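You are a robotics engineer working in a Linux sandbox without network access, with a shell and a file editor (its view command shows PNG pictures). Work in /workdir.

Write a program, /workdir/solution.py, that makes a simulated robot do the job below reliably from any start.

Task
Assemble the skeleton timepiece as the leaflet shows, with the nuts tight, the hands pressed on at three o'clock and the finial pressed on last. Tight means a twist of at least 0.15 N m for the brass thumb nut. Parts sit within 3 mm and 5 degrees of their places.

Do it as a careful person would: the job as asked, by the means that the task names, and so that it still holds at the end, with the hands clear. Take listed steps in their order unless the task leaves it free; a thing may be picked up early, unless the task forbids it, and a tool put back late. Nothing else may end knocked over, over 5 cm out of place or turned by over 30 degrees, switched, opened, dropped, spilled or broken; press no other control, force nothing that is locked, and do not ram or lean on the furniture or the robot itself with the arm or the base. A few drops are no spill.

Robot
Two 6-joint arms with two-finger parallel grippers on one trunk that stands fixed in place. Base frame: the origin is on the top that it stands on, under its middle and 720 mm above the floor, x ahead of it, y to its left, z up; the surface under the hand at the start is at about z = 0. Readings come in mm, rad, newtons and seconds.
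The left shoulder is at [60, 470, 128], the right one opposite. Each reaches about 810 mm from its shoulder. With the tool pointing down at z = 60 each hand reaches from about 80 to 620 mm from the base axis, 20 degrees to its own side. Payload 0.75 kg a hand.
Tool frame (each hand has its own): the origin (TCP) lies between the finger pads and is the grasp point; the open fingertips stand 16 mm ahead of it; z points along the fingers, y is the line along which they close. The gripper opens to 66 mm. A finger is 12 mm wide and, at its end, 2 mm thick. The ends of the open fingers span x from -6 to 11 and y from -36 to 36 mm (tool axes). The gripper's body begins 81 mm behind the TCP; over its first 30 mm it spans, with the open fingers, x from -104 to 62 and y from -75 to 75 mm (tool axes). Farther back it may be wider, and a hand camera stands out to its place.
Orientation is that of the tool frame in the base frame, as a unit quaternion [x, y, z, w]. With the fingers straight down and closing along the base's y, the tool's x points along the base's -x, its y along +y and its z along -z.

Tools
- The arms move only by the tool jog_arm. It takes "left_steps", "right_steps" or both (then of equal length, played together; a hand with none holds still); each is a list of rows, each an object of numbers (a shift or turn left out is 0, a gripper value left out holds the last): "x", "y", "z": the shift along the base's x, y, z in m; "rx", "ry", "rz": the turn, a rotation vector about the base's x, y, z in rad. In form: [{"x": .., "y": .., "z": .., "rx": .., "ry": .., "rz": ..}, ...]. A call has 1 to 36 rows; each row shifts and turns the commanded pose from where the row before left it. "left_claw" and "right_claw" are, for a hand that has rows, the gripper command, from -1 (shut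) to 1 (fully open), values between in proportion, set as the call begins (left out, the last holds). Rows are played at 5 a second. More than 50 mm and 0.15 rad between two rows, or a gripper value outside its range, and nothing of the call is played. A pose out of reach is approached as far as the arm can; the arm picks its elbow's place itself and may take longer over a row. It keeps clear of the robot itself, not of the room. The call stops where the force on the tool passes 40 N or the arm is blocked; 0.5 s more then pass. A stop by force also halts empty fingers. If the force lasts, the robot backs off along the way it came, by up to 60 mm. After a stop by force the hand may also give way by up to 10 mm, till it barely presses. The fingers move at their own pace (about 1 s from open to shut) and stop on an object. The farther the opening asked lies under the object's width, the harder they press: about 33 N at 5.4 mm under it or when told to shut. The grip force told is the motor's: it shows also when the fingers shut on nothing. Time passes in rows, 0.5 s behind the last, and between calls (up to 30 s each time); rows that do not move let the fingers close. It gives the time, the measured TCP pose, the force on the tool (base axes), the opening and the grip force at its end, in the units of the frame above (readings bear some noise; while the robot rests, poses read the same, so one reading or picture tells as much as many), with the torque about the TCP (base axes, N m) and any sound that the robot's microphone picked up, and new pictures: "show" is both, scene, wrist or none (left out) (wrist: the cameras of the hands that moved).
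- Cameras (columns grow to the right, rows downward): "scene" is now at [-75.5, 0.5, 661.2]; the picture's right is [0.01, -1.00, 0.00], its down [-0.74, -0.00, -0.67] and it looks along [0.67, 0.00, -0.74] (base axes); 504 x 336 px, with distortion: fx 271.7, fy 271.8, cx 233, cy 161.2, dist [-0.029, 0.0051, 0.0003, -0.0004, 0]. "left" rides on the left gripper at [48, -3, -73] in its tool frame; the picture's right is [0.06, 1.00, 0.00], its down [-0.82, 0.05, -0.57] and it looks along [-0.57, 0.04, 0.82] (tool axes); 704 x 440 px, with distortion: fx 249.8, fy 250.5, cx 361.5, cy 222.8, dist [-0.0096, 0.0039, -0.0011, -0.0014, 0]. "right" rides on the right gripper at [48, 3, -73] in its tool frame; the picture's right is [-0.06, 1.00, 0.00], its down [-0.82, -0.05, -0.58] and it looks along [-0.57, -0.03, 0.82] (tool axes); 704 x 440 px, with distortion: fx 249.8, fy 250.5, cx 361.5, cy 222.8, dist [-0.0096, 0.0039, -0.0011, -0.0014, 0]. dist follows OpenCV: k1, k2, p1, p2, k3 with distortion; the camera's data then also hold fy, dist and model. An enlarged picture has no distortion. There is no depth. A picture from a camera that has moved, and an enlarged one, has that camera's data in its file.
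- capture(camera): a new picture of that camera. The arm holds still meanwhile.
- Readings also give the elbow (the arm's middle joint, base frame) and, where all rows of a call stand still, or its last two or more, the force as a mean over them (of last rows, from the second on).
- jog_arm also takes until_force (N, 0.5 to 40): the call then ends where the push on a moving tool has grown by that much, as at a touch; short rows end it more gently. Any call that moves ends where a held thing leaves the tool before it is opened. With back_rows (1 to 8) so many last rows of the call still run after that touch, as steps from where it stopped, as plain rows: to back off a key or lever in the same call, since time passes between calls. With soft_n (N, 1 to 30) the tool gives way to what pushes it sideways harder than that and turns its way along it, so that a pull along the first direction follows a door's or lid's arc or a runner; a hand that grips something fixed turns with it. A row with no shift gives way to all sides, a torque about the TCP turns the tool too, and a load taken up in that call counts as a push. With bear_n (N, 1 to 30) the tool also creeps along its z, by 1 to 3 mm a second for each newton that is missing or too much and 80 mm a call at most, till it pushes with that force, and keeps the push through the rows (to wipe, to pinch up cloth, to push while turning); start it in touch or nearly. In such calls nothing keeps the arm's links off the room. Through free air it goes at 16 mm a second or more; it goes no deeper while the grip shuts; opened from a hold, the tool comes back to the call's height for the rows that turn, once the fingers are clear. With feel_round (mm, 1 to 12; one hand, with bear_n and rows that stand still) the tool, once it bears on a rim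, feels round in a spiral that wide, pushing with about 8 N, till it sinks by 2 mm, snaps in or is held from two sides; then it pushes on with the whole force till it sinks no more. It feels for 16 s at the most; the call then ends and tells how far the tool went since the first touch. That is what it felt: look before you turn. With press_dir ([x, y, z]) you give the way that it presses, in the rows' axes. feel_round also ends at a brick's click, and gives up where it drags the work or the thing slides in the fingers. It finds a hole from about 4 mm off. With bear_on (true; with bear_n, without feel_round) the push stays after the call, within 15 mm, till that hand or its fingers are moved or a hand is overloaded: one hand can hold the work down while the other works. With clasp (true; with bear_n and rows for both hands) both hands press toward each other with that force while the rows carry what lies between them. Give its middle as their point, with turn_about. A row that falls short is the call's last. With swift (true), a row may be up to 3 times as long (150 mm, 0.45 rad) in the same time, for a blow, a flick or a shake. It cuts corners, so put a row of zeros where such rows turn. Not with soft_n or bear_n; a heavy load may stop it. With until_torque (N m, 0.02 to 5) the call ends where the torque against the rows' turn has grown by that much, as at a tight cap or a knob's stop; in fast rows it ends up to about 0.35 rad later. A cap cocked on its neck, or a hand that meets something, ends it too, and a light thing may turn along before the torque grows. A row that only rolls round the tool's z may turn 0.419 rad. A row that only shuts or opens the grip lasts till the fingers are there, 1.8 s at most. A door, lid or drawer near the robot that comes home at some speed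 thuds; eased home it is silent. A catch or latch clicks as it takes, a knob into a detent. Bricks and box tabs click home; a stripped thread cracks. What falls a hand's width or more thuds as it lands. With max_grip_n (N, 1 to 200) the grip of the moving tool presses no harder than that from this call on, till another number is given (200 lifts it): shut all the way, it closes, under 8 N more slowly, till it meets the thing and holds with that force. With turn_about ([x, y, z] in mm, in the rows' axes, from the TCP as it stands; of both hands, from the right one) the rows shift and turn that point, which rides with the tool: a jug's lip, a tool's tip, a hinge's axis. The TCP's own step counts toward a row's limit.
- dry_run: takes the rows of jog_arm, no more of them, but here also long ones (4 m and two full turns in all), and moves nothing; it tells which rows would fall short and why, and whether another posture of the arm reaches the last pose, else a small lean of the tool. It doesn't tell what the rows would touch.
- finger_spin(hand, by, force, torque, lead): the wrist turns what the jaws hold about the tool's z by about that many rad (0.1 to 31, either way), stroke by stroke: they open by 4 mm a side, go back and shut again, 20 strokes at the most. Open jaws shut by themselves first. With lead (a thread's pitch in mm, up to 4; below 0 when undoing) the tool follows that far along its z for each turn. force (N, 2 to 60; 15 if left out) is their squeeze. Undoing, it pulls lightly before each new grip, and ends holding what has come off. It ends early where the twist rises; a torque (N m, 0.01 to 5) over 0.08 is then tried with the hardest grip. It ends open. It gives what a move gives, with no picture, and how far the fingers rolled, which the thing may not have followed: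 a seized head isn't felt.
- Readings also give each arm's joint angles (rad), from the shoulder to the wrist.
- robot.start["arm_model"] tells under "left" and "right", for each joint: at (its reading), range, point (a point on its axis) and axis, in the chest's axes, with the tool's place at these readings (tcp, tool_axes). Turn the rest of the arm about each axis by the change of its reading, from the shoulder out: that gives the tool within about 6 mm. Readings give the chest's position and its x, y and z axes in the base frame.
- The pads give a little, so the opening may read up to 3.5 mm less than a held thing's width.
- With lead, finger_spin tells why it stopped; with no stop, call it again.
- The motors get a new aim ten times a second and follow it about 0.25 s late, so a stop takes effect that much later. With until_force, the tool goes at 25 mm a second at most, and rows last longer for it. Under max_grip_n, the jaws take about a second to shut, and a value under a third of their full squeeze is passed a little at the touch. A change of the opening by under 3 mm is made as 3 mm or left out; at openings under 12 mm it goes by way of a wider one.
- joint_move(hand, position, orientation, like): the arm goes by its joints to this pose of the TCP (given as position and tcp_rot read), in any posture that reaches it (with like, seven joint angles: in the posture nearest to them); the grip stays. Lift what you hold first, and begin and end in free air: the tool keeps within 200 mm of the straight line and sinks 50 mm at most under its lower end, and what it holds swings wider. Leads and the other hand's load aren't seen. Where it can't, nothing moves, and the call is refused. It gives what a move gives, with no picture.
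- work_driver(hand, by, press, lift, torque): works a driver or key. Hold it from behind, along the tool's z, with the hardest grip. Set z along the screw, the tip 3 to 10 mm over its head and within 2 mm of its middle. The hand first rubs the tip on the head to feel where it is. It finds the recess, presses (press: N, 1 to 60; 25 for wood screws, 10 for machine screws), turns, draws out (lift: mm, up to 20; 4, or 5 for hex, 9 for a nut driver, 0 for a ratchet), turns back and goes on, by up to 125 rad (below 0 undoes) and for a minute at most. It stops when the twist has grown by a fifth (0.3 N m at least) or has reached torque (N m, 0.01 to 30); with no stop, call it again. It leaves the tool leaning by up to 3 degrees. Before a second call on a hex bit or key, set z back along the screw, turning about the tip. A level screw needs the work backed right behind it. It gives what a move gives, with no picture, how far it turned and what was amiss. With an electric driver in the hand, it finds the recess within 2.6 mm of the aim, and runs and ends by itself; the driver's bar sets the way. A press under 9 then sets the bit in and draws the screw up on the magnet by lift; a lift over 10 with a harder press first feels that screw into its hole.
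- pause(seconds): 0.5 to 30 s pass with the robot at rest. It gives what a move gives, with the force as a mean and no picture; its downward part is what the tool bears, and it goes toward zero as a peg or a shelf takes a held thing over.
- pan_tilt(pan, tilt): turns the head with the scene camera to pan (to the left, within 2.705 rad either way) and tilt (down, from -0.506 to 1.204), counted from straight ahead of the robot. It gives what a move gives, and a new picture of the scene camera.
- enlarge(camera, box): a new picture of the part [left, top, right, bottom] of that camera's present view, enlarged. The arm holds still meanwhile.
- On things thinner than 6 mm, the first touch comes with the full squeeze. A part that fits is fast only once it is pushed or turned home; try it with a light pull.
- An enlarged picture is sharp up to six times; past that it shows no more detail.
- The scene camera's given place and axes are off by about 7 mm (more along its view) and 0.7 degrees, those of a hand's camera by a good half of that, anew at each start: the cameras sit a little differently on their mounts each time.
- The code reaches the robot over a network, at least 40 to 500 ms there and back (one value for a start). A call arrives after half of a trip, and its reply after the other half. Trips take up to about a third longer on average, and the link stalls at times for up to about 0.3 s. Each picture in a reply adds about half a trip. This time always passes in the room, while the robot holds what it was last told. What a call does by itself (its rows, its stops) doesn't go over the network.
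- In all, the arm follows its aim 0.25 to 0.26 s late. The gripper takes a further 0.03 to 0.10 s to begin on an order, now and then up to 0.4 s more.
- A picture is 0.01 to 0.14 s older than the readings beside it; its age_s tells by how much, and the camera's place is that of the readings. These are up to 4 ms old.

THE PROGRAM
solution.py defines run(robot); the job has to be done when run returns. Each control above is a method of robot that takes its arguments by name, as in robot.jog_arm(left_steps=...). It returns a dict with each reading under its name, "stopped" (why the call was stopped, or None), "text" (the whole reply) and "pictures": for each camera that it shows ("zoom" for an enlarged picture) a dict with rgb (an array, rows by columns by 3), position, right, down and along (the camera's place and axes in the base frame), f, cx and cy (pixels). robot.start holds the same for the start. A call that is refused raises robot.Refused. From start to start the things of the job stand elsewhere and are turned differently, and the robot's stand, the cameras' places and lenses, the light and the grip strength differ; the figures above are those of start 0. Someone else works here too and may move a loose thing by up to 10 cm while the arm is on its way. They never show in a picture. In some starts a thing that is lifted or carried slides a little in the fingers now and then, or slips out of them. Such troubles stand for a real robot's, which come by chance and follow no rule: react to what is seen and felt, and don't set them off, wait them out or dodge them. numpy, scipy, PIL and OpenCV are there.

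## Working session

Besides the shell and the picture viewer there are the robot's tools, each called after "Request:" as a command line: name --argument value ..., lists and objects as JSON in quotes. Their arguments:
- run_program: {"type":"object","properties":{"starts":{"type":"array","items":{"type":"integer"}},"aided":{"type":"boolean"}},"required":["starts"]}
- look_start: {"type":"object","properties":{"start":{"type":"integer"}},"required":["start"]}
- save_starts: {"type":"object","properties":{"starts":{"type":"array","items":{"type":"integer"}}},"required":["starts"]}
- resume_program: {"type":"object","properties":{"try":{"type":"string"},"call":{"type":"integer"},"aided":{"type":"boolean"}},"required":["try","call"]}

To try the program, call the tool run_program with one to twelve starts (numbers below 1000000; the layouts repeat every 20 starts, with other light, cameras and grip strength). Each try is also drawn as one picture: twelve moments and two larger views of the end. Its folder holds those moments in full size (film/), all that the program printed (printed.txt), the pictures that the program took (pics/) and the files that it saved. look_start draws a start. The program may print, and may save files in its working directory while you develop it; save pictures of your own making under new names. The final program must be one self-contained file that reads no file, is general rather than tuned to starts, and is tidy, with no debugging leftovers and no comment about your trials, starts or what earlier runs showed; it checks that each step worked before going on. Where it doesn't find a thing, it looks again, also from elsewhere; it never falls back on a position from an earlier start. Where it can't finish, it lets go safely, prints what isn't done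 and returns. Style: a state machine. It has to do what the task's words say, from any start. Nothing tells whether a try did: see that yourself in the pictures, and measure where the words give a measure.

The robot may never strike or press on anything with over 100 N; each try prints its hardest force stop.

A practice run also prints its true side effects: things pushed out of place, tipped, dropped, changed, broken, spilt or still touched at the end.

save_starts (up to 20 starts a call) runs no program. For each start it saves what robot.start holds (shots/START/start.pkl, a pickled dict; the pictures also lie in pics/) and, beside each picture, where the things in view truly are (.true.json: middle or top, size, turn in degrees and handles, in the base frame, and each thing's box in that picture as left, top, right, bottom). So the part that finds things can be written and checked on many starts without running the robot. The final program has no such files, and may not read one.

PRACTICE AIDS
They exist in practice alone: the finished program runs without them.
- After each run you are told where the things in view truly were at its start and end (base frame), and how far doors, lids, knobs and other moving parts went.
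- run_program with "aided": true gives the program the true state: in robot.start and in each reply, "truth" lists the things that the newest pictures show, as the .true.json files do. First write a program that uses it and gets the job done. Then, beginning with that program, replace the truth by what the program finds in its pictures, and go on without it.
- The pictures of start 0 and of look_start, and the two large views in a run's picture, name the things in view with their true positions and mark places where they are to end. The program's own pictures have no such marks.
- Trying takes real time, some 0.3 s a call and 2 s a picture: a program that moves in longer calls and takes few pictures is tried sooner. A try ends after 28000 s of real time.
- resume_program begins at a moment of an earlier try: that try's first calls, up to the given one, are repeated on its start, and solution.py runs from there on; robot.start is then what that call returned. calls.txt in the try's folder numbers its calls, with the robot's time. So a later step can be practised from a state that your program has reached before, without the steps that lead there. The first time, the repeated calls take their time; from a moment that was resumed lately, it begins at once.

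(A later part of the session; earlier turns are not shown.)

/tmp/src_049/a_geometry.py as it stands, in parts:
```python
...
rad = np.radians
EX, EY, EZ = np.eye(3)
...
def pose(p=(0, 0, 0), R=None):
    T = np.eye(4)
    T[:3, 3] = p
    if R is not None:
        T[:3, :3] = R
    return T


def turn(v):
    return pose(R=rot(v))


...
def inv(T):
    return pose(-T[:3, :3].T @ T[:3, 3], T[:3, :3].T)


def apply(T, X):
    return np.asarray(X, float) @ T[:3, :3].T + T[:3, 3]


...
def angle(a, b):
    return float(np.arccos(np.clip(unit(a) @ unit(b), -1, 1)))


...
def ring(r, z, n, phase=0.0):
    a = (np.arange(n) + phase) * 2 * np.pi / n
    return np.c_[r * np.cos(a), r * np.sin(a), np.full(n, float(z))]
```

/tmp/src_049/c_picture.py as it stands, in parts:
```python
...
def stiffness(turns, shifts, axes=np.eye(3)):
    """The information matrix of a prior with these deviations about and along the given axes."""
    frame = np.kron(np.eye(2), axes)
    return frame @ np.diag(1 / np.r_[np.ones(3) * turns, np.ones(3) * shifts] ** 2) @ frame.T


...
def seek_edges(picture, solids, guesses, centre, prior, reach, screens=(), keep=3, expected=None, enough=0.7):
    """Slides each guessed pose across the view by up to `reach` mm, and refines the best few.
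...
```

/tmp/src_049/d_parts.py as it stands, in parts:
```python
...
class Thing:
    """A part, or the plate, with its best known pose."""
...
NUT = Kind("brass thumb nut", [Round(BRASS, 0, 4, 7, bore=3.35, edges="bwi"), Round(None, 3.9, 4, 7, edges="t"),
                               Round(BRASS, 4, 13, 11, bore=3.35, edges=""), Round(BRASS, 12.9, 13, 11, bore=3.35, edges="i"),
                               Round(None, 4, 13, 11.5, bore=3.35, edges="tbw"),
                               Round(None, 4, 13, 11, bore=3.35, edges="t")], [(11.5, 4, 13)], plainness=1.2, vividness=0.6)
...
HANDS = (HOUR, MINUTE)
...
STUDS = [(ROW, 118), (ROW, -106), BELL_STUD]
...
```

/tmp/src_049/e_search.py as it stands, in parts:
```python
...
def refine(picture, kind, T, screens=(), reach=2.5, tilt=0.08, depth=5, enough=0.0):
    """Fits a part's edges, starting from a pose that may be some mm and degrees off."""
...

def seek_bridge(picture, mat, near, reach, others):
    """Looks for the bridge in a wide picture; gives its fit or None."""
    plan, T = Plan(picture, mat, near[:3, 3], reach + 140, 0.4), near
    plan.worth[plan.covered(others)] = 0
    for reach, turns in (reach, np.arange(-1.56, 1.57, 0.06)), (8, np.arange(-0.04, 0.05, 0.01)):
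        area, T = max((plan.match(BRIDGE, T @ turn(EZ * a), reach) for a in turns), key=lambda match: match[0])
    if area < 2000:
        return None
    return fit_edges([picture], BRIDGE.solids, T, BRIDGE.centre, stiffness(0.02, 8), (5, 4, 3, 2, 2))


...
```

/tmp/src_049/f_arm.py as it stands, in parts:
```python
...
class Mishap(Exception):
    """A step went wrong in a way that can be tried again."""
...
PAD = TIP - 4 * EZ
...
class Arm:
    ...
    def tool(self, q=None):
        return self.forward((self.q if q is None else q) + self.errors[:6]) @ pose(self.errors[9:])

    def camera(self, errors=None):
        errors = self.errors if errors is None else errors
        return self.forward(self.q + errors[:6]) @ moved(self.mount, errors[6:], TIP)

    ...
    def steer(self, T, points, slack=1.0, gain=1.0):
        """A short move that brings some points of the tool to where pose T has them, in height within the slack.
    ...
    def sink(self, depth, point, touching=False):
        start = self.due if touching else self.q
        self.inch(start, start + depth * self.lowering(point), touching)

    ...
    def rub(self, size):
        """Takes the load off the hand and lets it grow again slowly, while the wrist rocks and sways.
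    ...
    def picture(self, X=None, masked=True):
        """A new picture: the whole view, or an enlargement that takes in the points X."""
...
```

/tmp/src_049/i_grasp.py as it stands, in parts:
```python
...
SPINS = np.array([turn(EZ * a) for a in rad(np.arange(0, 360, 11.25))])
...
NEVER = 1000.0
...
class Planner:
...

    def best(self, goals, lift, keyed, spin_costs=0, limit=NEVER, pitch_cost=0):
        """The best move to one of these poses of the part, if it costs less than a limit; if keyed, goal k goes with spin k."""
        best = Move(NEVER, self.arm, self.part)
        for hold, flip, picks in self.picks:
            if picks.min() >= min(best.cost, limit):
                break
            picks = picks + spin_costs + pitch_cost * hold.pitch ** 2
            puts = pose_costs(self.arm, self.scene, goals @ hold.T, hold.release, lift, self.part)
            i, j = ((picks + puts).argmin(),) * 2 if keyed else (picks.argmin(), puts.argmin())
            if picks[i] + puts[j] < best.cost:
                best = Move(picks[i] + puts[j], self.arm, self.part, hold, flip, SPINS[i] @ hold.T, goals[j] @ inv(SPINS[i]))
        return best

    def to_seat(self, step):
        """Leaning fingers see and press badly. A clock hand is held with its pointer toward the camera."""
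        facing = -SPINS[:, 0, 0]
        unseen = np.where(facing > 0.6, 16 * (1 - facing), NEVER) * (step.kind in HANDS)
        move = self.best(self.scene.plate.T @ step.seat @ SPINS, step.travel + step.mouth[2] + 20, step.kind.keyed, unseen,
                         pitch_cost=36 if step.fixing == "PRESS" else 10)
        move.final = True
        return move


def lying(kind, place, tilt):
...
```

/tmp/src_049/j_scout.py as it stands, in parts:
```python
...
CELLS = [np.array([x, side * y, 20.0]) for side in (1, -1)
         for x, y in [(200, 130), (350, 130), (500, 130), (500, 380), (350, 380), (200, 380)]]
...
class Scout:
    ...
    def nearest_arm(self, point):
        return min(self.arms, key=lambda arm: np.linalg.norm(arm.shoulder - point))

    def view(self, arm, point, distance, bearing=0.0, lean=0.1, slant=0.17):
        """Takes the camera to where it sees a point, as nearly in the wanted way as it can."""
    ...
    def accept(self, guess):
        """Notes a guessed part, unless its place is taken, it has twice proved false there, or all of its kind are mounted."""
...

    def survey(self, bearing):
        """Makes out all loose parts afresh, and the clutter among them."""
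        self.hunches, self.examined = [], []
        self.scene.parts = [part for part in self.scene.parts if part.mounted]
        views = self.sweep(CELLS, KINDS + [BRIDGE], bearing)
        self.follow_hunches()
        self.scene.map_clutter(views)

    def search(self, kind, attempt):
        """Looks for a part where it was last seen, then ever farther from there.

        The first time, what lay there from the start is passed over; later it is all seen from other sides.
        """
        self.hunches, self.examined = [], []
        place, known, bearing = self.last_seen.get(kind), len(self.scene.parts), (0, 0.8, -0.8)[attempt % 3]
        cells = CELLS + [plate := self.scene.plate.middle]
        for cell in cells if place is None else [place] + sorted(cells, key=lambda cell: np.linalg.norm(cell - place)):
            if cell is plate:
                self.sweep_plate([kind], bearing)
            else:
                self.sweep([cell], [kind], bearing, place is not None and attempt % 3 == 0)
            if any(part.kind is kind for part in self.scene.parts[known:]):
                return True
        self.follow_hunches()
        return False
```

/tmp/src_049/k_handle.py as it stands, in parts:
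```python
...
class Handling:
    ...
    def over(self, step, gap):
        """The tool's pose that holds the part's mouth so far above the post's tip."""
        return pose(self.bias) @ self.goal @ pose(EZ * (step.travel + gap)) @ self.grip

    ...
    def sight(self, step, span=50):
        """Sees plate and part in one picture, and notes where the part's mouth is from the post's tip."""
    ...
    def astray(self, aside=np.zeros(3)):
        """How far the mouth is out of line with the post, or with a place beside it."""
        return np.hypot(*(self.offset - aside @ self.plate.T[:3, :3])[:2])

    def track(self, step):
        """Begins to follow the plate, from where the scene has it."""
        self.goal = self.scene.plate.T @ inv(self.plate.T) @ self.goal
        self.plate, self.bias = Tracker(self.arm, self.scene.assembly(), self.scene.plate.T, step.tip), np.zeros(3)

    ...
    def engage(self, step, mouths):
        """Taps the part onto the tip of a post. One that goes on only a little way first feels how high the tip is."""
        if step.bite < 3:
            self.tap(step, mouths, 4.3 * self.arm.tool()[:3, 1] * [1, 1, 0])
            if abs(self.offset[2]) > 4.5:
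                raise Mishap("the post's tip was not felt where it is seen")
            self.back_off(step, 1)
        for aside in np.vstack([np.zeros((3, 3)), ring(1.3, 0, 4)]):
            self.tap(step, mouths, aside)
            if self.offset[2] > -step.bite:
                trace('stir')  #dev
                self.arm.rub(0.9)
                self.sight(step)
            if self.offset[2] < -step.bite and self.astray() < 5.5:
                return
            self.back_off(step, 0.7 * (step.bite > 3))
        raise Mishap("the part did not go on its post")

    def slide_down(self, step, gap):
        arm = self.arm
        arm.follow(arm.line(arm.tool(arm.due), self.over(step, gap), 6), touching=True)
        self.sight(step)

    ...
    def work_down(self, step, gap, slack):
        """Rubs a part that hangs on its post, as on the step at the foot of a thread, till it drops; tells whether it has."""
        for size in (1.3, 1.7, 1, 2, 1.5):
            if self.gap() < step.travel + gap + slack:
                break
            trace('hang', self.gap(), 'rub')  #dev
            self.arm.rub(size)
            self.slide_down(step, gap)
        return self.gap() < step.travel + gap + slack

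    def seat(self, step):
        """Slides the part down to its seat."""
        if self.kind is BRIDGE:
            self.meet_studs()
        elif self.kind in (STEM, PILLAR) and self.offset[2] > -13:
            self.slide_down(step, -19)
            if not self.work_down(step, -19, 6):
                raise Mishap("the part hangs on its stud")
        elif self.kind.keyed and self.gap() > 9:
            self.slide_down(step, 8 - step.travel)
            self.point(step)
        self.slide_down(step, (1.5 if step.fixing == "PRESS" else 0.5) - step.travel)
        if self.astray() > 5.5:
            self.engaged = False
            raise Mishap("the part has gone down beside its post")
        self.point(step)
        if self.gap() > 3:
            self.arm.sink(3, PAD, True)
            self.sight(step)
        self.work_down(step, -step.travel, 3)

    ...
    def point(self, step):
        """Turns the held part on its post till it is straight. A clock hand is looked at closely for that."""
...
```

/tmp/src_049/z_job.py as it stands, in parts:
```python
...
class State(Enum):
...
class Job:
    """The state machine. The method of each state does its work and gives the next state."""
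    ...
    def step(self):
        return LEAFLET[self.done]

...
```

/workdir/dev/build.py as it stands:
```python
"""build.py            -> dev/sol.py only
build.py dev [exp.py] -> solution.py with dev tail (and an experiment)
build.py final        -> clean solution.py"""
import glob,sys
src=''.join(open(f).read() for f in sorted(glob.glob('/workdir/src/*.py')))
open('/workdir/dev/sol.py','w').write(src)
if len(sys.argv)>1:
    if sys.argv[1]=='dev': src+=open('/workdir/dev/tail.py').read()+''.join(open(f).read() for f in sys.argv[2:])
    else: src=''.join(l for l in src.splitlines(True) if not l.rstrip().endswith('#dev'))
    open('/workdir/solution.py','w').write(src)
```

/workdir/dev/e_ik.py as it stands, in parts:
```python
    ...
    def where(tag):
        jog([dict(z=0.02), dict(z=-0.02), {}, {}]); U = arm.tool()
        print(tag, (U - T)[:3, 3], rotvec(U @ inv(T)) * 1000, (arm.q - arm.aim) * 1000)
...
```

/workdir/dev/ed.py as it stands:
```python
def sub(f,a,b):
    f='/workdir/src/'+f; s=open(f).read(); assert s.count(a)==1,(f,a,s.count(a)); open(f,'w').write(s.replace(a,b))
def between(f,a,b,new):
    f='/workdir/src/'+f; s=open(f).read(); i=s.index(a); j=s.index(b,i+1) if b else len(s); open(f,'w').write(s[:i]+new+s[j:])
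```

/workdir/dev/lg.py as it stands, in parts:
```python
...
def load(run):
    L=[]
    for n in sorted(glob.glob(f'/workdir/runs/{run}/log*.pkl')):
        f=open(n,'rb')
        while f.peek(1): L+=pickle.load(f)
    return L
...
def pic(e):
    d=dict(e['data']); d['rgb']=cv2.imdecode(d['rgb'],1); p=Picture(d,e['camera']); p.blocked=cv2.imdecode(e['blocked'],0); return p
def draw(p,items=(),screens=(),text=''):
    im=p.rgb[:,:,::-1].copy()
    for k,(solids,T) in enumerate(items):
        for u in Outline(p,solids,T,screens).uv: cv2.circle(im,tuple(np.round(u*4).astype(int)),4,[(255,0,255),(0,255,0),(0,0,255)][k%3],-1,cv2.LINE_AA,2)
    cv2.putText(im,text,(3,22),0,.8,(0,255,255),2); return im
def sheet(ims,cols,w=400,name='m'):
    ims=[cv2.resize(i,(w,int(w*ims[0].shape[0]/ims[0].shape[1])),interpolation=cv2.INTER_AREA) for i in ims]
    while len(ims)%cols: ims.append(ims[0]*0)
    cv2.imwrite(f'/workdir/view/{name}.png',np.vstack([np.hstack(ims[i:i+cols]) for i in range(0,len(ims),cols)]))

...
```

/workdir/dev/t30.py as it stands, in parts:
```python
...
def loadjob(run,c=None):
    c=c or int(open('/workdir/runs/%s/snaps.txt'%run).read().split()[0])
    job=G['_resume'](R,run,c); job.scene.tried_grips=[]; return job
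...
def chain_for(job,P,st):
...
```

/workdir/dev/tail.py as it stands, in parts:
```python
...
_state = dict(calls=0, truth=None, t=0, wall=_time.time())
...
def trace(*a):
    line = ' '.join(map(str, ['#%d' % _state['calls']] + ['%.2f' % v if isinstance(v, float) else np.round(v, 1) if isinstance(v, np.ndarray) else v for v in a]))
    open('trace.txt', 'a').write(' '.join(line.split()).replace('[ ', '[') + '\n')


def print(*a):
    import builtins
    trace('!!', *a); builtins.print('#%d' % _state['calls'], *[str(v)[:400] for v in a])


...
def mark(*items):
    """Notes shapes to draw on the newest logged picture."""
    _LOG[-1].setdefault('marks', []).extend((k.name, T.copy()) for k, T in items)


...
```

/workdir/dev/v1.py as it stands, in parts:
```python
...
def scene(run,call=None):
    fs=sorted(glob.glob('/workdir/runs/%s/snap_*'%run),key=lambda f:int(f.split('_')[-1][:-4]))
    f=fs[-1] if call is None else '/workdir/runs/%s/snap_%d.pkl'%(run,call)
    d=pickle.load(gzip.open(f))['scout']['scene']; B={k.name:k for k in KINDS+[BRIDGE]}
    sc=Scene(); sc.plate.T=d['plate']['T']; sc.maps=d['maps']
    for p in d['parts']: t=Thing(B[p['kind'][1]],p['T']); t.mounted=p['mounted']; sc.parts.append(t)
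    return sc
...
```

View /workdir/view/m.png

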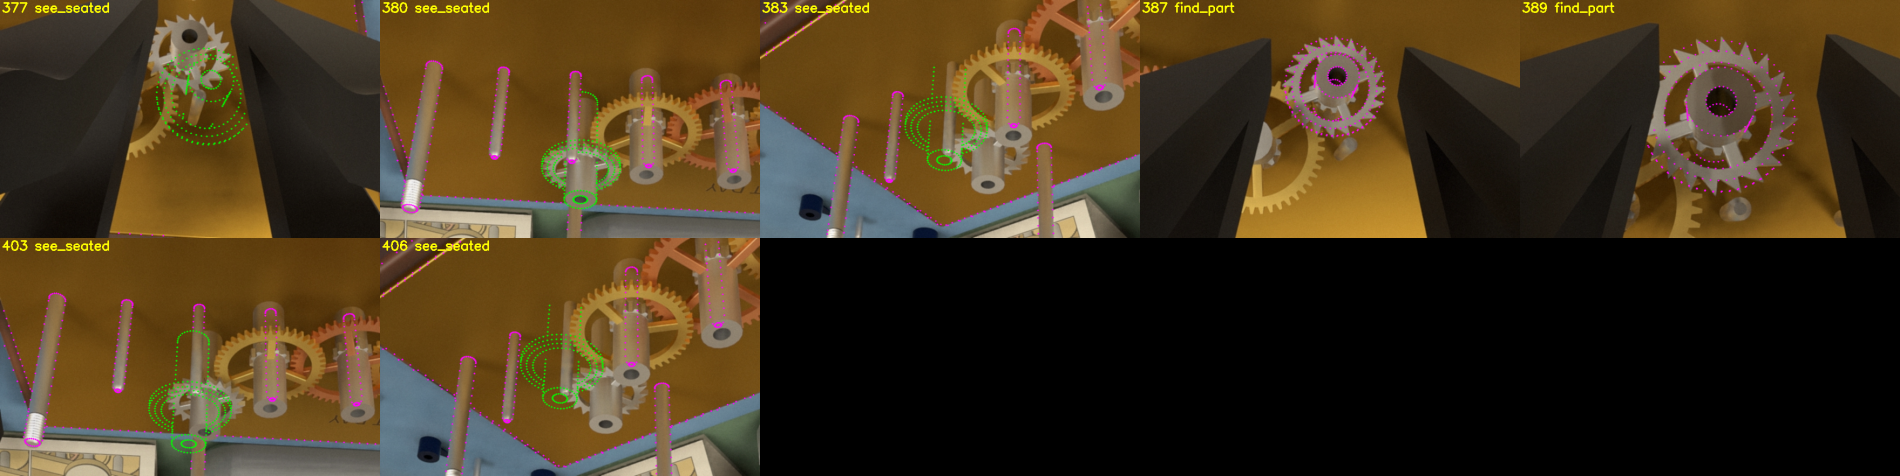

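```bash
cd /workdir/dev; python - <<'EOF'
import glob,re,numpy as np
out=[]
for f in sorted(glob.glob('/workdir/runs/04[5-9]_start*/trace.txt')):
    L=open(f).read().splitlines(); name=''
    for i,l in enumerate(L):
        if '==' in l: name=l.split('==')[1][:14]
        if ' hang ' in l:
            o=[k for k in L[i+1:i+5] if ' offset ' in k]
            if o:
                v=np.array([float(x) for x in re.search(r'offset \[(.*?)\]',o[0]).group(1).split()]); out.append((round(np.hypot(*v[:2]),1),f.split('/')[-2],name))
out.sort(reverse=True); print(len(out),out[:12])
EOF
cat > /tmp/top.py <<'EOF'
from lg import *
def seek_on_top(picture, kind, point, screens):
    tilts=[np.zeros(3)]+list(ring(0.26,0,8))
    guesses=[pose(point+EZ*dz)@turn(v)@pose(-kind.centre) for v in tilts for dz in (-3,5)]
    fit=seek_edges(picture,kind.solids,guesses,kind.centre,stiffness([0.12,0.12,0.1],5),24,screens,6)
    return max(fit,refine(picture,kind,fit.T,screens,tilt=0.15),key=lambda f:f.support)
ims=[]
for run,cs,pt in (('049_start170',(975,989,992),[462.5,-48.3,95]),('046_start118',(847,861,864),[410.4,-47.7,95])):
    for e in load(run):
        if e['call'] in cs:
            p=pic(e); t=time.time(); fit=seek_on_top(p,NUT,np.array(pt),[])
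            print(run,e['call'],round(fit.support,2),apply(fit.T,NUT.centre),np.degrees(angle(fit.T[:3,2],EZ)).round(),round(time.time()-t,1))
            ims.append(draw(p,[(NUT.solids,fit.T)],text=str(e['call'])))
sheet(ims,3,600)
EOF
PYTHONPATH=.:$PYTHONPATH python /tmp/top.py
```

```text
87 [(np.float64(15.4), '049_start176', ' escape wheel '), (np.float64(15.2), '049_start176', ' escape wheel '), (np.float64(15.2), '049_start176', ' escape wheel '), (np.float64(15.0), '049_start176', ' escape wheel '), (np.float64(10.8), '049_start176', ' escape wheel '), (np.float64(2.5), '049_start176', ' escape wheel '), (np.float64(2.5), '049_start176', ' escape wheel '), (np.float64(2.5), '048_start140', ' hour hand lef'), (np.float64(2.3), '048_start140', ' hour hand lef'), (np.float64(2.2), '049_start176', ' escape wheel '), (np.float64(2.0), '049_start176', ' escape wheel '), (np.float64(2.0), '049_start176', ' escape wheel ')]
049_start170 975 0.91 [468.96 -62.28  94.53] 19.0 0.2
049_start170 989 1.08 [466.95 -63.75  93.71] 19.0 0.2
049_start170 992 1.04 [467.19 -63.41  93.73] 19.0 0.2
046_start118 847 0.49 [413.42 -50.29  94.11] 15.0 0.2
046_start118 861 0.34 [400.52 -58.75  73.94] 22.0 0.2
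046_start118 864 0.48 [401.17 -55.71  91.88] 10.0 0.3
```

View /workdir/view/m.png

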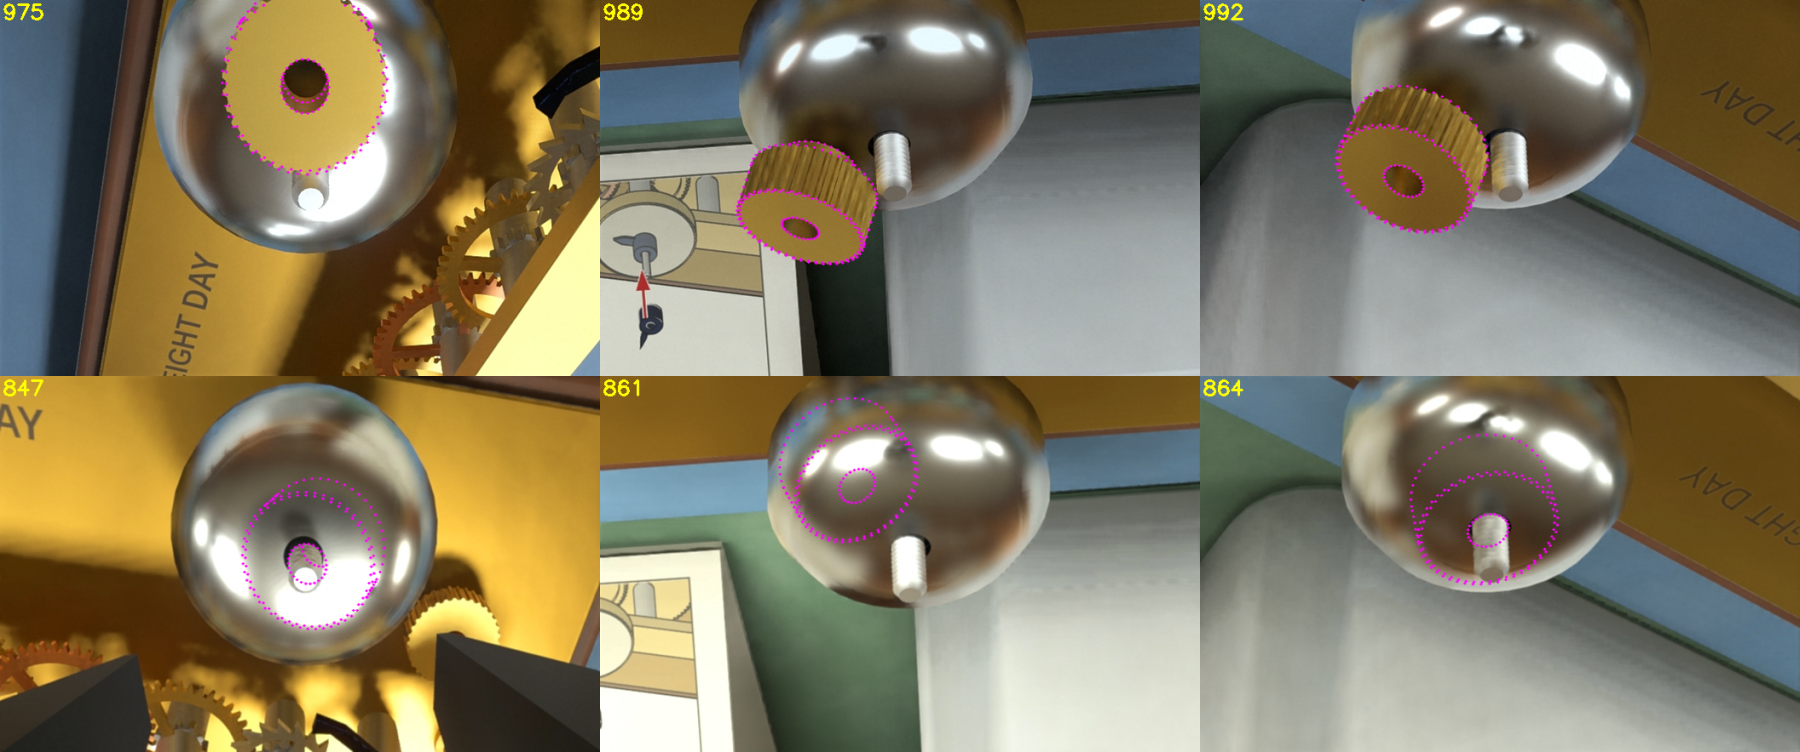

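```bash
cd /workdir; cat > /tmp/e2.py <<'EOF'
from ed import *
sub('e_search.py', '''def seek_bridge(picture,''', '''def seek_perched(picture, stud):
    """The best fit of a nut that stands, perhaps askew, beside a point on a stud."""
    guesses = [pose(stud + EZ * z) @ turn(tilt) @ pose(-NUT.centre) for tilt in [np.zeros(3), *ring(0.26, 0, 8)] for z in (-3, 5)]
    fit = seek_edges(picture, NUT.solids, guesses, NUT.centre, stiffness([0.12, 0.12, 0.1], 5), 24, (), 6)
    return max(fit, refine(picture, NUT, fit.T, tilt=0.15), key=lambda fit: fit.support)


def seek_bridge(picture,''')
sub('j_scout.py', '''    def survey(self, bearing):''', '''    def find_perched(self, place):
        """Looks whether a nut that was lost near a stud has stayed on the bell or the bridge; tells whether it has."""
        stud = min(apply(self.scene.plate.T, [[*post, 59] for post in STUDS]), key=lambda stud: np.linalg.norm(stud - place))
        arm = self.nearest_arm(stud)
        if np.hypot(*(stud - place)[:2]) > 40 or not self.view(arm, stud, 215, 0, rad(20), rad(15)):
            return False
        fit = seek_perched(arm.picture(stud + ring(40, 0, 8)), stud)
        trace('perched', fit.support, fit.pivot - stud, np.degrees(angle(fit.T[:3, 2], EZ))); mark((NUT, fit.T))  #dev
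        return fit.support > 0.62 * NUT.plainness and np.hypot(*(fit.pivot - stud)[:2]) > 8 and self.accept(Thing(NUT, fit.T))

    def survey(self, bearing):''')
sub('j_scout.py', '''        cells = CELLS + [plate := self.scene.plate.middle]
''', '''        if kind is NUT and place is not None and self.find_perched(place):
            return True
        cells = CELLS + [plate := self.scene.plate.middle]
''')
sub('k_handle.py', '''            if self.offset[2] < -step.bite and self.astray() < 5.5:
                return
''', '''            if self.offset[2] < -step.bite and self.in_line():
                return
''')
sub('k_handle.py', '''    def track(self, step):''', '''    def in_line(self):
        """Whether a part that has gone down may be on its post. A nut is let go at once, so it has to be surer."""
        return self.astray() < 3.7 and self.offset[2] > -8.2 if self.kind is NUT else self.astray() < 5.5

    def check_line(self):
        if not self.in_line():
            self.engaged = False
            raise Mishap("the part has gone down beside its post")

    def track(self, step):''')
sub('k_handle.py', '''        if self.astray() > 5.5:
            self.engaged = False
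            raise Mishap("the part has gone down beside its post")
        self.point(step)''', '''        self.check_line()
        self.point(step)''')
sub('k_handle.py', '''            self.arm.rub(size)
            self.slide_down(step, gap)
''', '''            self.arm.rub(size)
            self.slide_down(step, gap)
            self.check_line()
''')
sub('i_grasp.py', "limit=NEVER, pitch_cost=0):", "limit=NEVER, pitch_cost=lambda pitch: 0):")
sub('i_grasp.py', "pitch_cost * hold.pitch ** 2", "pitch_cost(abs(hold.pitch))")
between('i_grasp.py', '    def to_seat(self, step):', '        move.final = True', '''    def to_seat(self, step):
        """Leaning fingers see and press badly, and easily miss a nut's stud. A clock hand is held with its pointer toward the camera."""
        def pitch_cost(pitch):
            return (36 if step.fixing == "PRESS" else 10) * pitch ** 2 + 80 * max(pitch - rad(30), 0) * (step.kind is NUT)

        facing = -SPINS[:, 0, 0]
        unseen = np.where(facing > 0.6, 16 * (1 - facing), NEVER) * (step.kind in HANDS)
        move = self.best(self.scene.plate.T @ step.seat @ SPINS, step.travel + step.mouth[2] + 20, step.kind.keyed, unseen,
                         pitch_cost=pitch_cost)
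''')
EOF
cd dev; PYTHONPATH=.:$PYTHONPATH python /tmp/e2.py; sed -n 136,145p ../src/c_picture.py; cat tail.py | cut -c1-200
```

```text
class Fit:
    """A shape's pose as fitted to edges, the share of its outline that met one, and its information matrix."""

    def __init__(self, T, support, information, pivot, count):
        self.T, self.support, self.information, self.pivot, self.count = T, support, information, pivot, count


def stiffness(turns, shifts, axes=np.eye(3)):


# ======================================================= DEV TAIL (not part of the final program)
import pickle as _pk, sys as _sys, time as _time, traceback as _tb
np.set_printoptions(suppress=True, linewidth=170, precision=2)
_LOG, _CALLS = [], []
STOP, FRAGILE, _MINUTES = map(int, open('/workdir/dev/stop.txt').read().split())
_NAMES = {'hour hand': 'short hour pointer', 'minute hand': 'long minute pointer', 'finial': 'brass finial'}
Job._defaults = dict(faults=[], plate_in_doubt=False, done=0, mishaps=0, searches=0, regrips=0, relays=0)
_state = dict(calls=0, truth=None, t=0, wall=_time.time())


class _Spy:
    def __init__(self, robot):
        self._r = robot; self.start = robot.start; self.Refused = robot.Refused

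    def __getattr__(self, name):
        f = getattr(self._r, name)

        def call(**kw):
            if _time.time() - _state['wall'] > 60 * _MINUTES: raise TimeoutError('dev time limit')
            r = f(**kw); _state['calls'] += 1; _state['t'] = r.get('t', _state['t'])
            if r.get('truth'): _state['truth'] = r['truth']
            if r.get('stopped'): trace('!! stopped', name, r['stopped'][:150])
            _state['last'] = r
            if name not in ('enlarge', 'capture'): _CALLS.append((_state['calls'], name, {k: v for k, v in kw.items() if 'steps' not in k}, r.get('text', '')))
            odd = [l for l in r.get('text', '').splitlines() if any(w in l.lower() for w in ('sound', 'click', 'snap', 'thud', 'crack', 'heard'))]
            if odd: trace('sound', odd, {k: v for k, v in r.items() if 'sound' in k or 'heard' in k})
            return r
        return call


_picture = Arm.picture


def trace(*a):
    line = ' '.join(map(str, ['#%d' % _state['calls']] + ['%.2f' % v if isinstance(v, float) else np.round(v, 1) if isinstance(v, np.ndarray) else v for v in a]))
    open('trace.txt', 'a').write(' '.join(line.split()).replace('[ ', '[') + '\n')


def print(*a):
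    import builtins
    trace('!!', *a); builtins.print('#%d' % _state['calls'], *[str(v)[:400] for v in a])


def _tr(name, near=None):
    T = [t for t in _state['truth'] or [] if t['name'] == name and (near is None or np.hypot(*(np.array(t['centre']) - near)[:2]) < 25)]
    return [(t['centre'], t['yaw'], t['tilt']) for t in T]


def mark(*items):
    """Notes shapes to draw on the newest logged picture."""
    _LOG[-1].setdefault('marks', []).extend((k.name, T.copy()) for k, T in items)


def _flush():
    import os
    k = _state.setdefault('file', 0)
    with open('log%02d.pkl' % k, 'ab') as f: _pk.dump(_LOG, f)
    if os.path.getsize('log%02d.pkl' % k) > 30e6: _state['file'] += 1
    _LOG.clear()


def _logged(self, X=None, masked=True):
    p = _picture(self, X, masked); d = dict(list(_state['last']['pictures'].values())[0])
    d['rgb'] = cv2.imencode('.jpg', d['rgb'], [cv2.IMWRITE_JPEG_QUALITY, 97, cv2.IMWRITE_JPEG_SAMPLING_FACTOR, cv2.IMWRITE_JPEG_SAMPLING_FACTOR_444])[1]; _flush()
    _LOG.append(dict(tag=_sys._getframe(1).f_code.co_name, call=_state['calls'], side=self.side, data=d, camera=p.camera, wide=X is None, q=self.q.copy(), aim=self.aim.copy(),
                     tool=self.tool(), opening=self.opening, mat=self.mat, mount=self.mount, errors=self.errors.copy(), blocked=cv2.imencode('.png', p.blocked)[1], truth=_state['last'].get('truth'), X
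    return p


Arm.picture = _logged
_run = run
_BYNAME = {k.name: k for k in KINDS + [BRIDGE, PLATE]}


def _dump(o):
    """Plain-data copy of the job (classes by name), so that it pickles whatever the module is called."""
    memo = {}
    def go(o):
        if id(o) in memo: return memo[id(o)]
        if isinstance(o, Enum): return ('__E', o.name)
        if isinstance(o, Kind): return ('__K', o.name)
        if isinstance(o, Step): return ('__S', LEAFLET.index(o))
        if isinstance(o, (list, tuple)): return type(o)(go(v) for v in o)
        if isinstance(o, dict): return {go(k): go(v) for k, v in o.items()}
        if type(o).__name__ in globals() and hasattr(o, '__dict__') and globals()[type(o).__name__] is type(o):
            d = memo[id(o)] = {'__class': type(o).__name__}
            d.update({k: go(v) for k, v in o.__dict__.items() if k not in ('robot', 'tone', 'slopes')})
            return d
        return o
    return go(o)


def _undump(o, robot):
    memo = {}
    def go(o):
        if id(o) in memo: return memo[id(o)]
        if isinstance(o, tuple) and len(o) == 2 and isinstance(o[0], str) and o[0] == '__E': return State[o[1]]
        if isinstance(o, tuple) and len(o) == 2 and isinstance(o[0], str) and o[0] in ('__K', '__S'): return _BYNAME[o[1]] if o[0] == '__K' else LEAFLET[o[1]]
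        if isinstance(o, (list, tuple)): return type(o)(go(v) for v in o)
        if isinstance(o, dict) and '__class' in o:
            x = memo[id(o)] = object.__new__(globals()[o['__class']])
            x.__dict__.update({k: go(v) for k, v in o.items() if k != '__class'})
            if isinstance(x, Arm): x.robot = robot
            if isinstance(x, Picture): x.slopes = {}
            return x
        if isinstance(o, dict): return {go(k): go(v) for k, v in o.items()}
        return o
    return go(o)


def _snap(job, tag=''):
    import gzip
    with gzip.open('snap_%d.pkl' % _state['calls'], 'wb', 1) as f: _pk.dump(_dump(job), f)


def _resume(robot, run, call):
    import gzip
    _state['calls'] = call
    return _undump(_pk.load(gzip.open('/workdir/runs/%s/snap_%d.pkl' % (run, call))), robot)


def _snapping(name):
    f = getattr(Job, name, None)
    def g(self):
        _snap(self); _state['state'] = name
        open('snaps.txt', 'a').write('%d %s %s\n' % (_state['calls'], name, getattr(self, 'done', '')))
        return f(self)
    if f: setattr(Job, name, g)


for _n in ('choose', 'align', 'screw', 'press'): _snapping(_n)


def _job(robot):
    """The job and state of the snapshot named in dev/resume.txt."""
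    run, call = open('/workdir/dev/resume.txt').read().split()[:2]
    job = Job.__new__(Job); job.__dict__.update(getattr(Job, '_defaults', {})); job.__dict__.update(_resume(robot, run, int(call)).__dict__)
    name = [l.split()[1] for l in open('/workdir/runs/%s/snaps.txt' % run) if l.split()[0] == call][-1]
    for o, d in (job.scene, dict(tried_grips=[])), (job.scout, dict(hunches=[], examined=[], last_seen={})), (job, dict(relays=0)):
        o.__dict__ = {**d, **o.__dict__}
    if job.handling: job.handling.__dict__ = {**dict(genuine=True, origin=job.handling.part.T), **job.handling.__dict__}; job.handling.hold.kind = job.handling.kind
    for arm in job.scout.arms:
        if arm.side + '_position' in robot.start: arm.note(robot.start)
    return job, State[name.upper()]


def _main(robot):
    if '_experiment' in globals(): return _experiment(robot)
    if robot.start.get('t', 0) > 0.5:
        job, state = _job(robot); job.run(state)
    else: _run(robot)


def run(robot):
    t0 = _state['wall'] = _time.time()
    try:
        _main(_Spy(robot))
    except TimeoutError:
        print('time limit')
    except Exception:
        [print(l) for l in _tb.format_exc().splitlines()[-7:]]
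    finally:
        _flush(); _pk.dump(_CALLS, open('calls.pkl', 'wb'))
        print('calls', _state['calls'], 'robot time', _state['t'], 'wall', round(_time.time() - t0), 'cpu', round(_time.process_time()))
```

```bash
cd /workdir; cat > dev/e_perch.py <<'EOF'


_insert = Job.insert


def _teased_insert(self):
    h = self.handling
    if self.done == 13 and not _state.get('teased') and TEASE:
        _state['teased'] = True; arm = h.arm; step = self.step
        aside = 14 * h.arm.tool()[:3, 0] * [1, 1, 0] / np.hypot(*h.arm.tool()[:2, 0]) * TEASE
        trace('TEASE', aside)
        h.on_post = h.engaged = True
        for _ in range(2):
            arm.steer(pose(aside) @ h.over(step, 5), [apply(inv(h.grip), step.mouth)], 2.5); h.sight(step)
        arm.sink(h.offset[2] + 14, PAD); h.sight(step)
        return State.SCREW
    return _insert(self)


Job.insert = _teased_insert
_run0 = _run


def _run(robot):
    global TEASE
    import os
    k = int(abs(robot.start['left_position'][0]) * 10) % 4
    TEASE = (0, 1, 0, -1)[k]
    trace('tease mode', TEASE)
    _run0(robot)
EOF
python dev/build.py dev dev/e_perch.py; cat > /tmp/pp.py <<'EOF'
from t30 import *
print(open('/workdir/runs/049_start170/snaps.txt').read().splitlines()[-22:-12])
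job=loadjob('049_start170',1003); S=job.scene; st=G['LEAFLET'][13]
e=[e for e in load('049_start170') if e['call']==989][0]
p=pic(e); p.__class__=G['Picture']
stud=apply(S.plate.T,[38,-50,59]); fit=G['seek_perched'](p,stud); print(fit.support,fit.pivot-stud)
print(job.scout.accept(G['Thing'](G['NUT'],fit.T)))
part=S.parts[-1]; T0=fit.T
for a in range(0,360,45):
    part.T=pose(stud)@turn(EZ*rad(a))@pose(-stud)@T0
    m,c=chain_for(job,[part],st); print(a,c)
for run in ['049_start170','049_start172','048_start150','047_start132','047_start135','049_start178','048_start143','046_start109']:
    job=loadjob(run); S=job.scene; out=[]
    for st in G['LEAFLET'][:14]:
        P=[p for p in S.parts if p.kind is st.kind and not p.mounted]
        if not P: out.append('MISSING'); continue
        if st.kind is G['NUT']:
            m,c=chain_for(job,P,st); out.append(c); part=m.part
        else: part=P[0]
        part.T,part.mounted=S.plate.T@st.seat,True
    print(run,' | '.join(out),flush=True)
EOF
cd dev; PYTHONPATH=.:$PYTHONPATH timeout 500 python /tmp/pp.py
```

```text
['749 choose 12', '760 align 12', '795 screw 12', '901 choose 13', '921 choose 13', '929 choose 13', '939 align 13', '968 screw 13', '978 choose 13', '986 choose 13']
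1.0820894419288967 [  3.69 -16.54  -1.23]
True
0 r10/3
45 r30/6
90 r-30/13
135 l30/9
180 r30/6
225 r10/3
270 r-10/3
315 r-10/3
049_start170 r0/2{8s}(t0>0>0)>l0/2 | r0/2 | r-130/9(t180>90>90)>r50/7{9s}(t90>0>0)>r10/2
049_start172 r0/1{10s}(t0>0>0)>l10/2 | r0/2{8s} | r50/7{10s}(t92>0>0)>r20/4
048_start150 r0/2{8s}(t0>0>0)>l0/2 | r0/2 | r140/9(t180>90>90)>l-40/8{9s}(t90>0>0)>r10/2
047_start132 r0/1{11s}(t0>0>0)>l10/2 | r0/2{8s} | r50/7{10s}(t90>0>0)>r20/4
047_start135 r0/1{11s}(t0>0>0)>l10/2 | r0/2 | r-20/8
049_start178 l30/7 | r0/2 | r0/2
048_start143 r0/1{9s}(t0>0>0)>l0/2 | r0/2 | r10/2
046_start109 r0/2{9s}(t0>0>0)>l0/2 | r0/2 | r10/2
```

```bash
cd /workdir; rm -rf /tmp/src_050; cp -r src /tmp/src_050; python dev/lint.py solution.py | grep -v "unused local" | head -3
```

```text
undefined _experiment in _main
undefined TEASE in _teased_insert
undefined TEASE in _run
```

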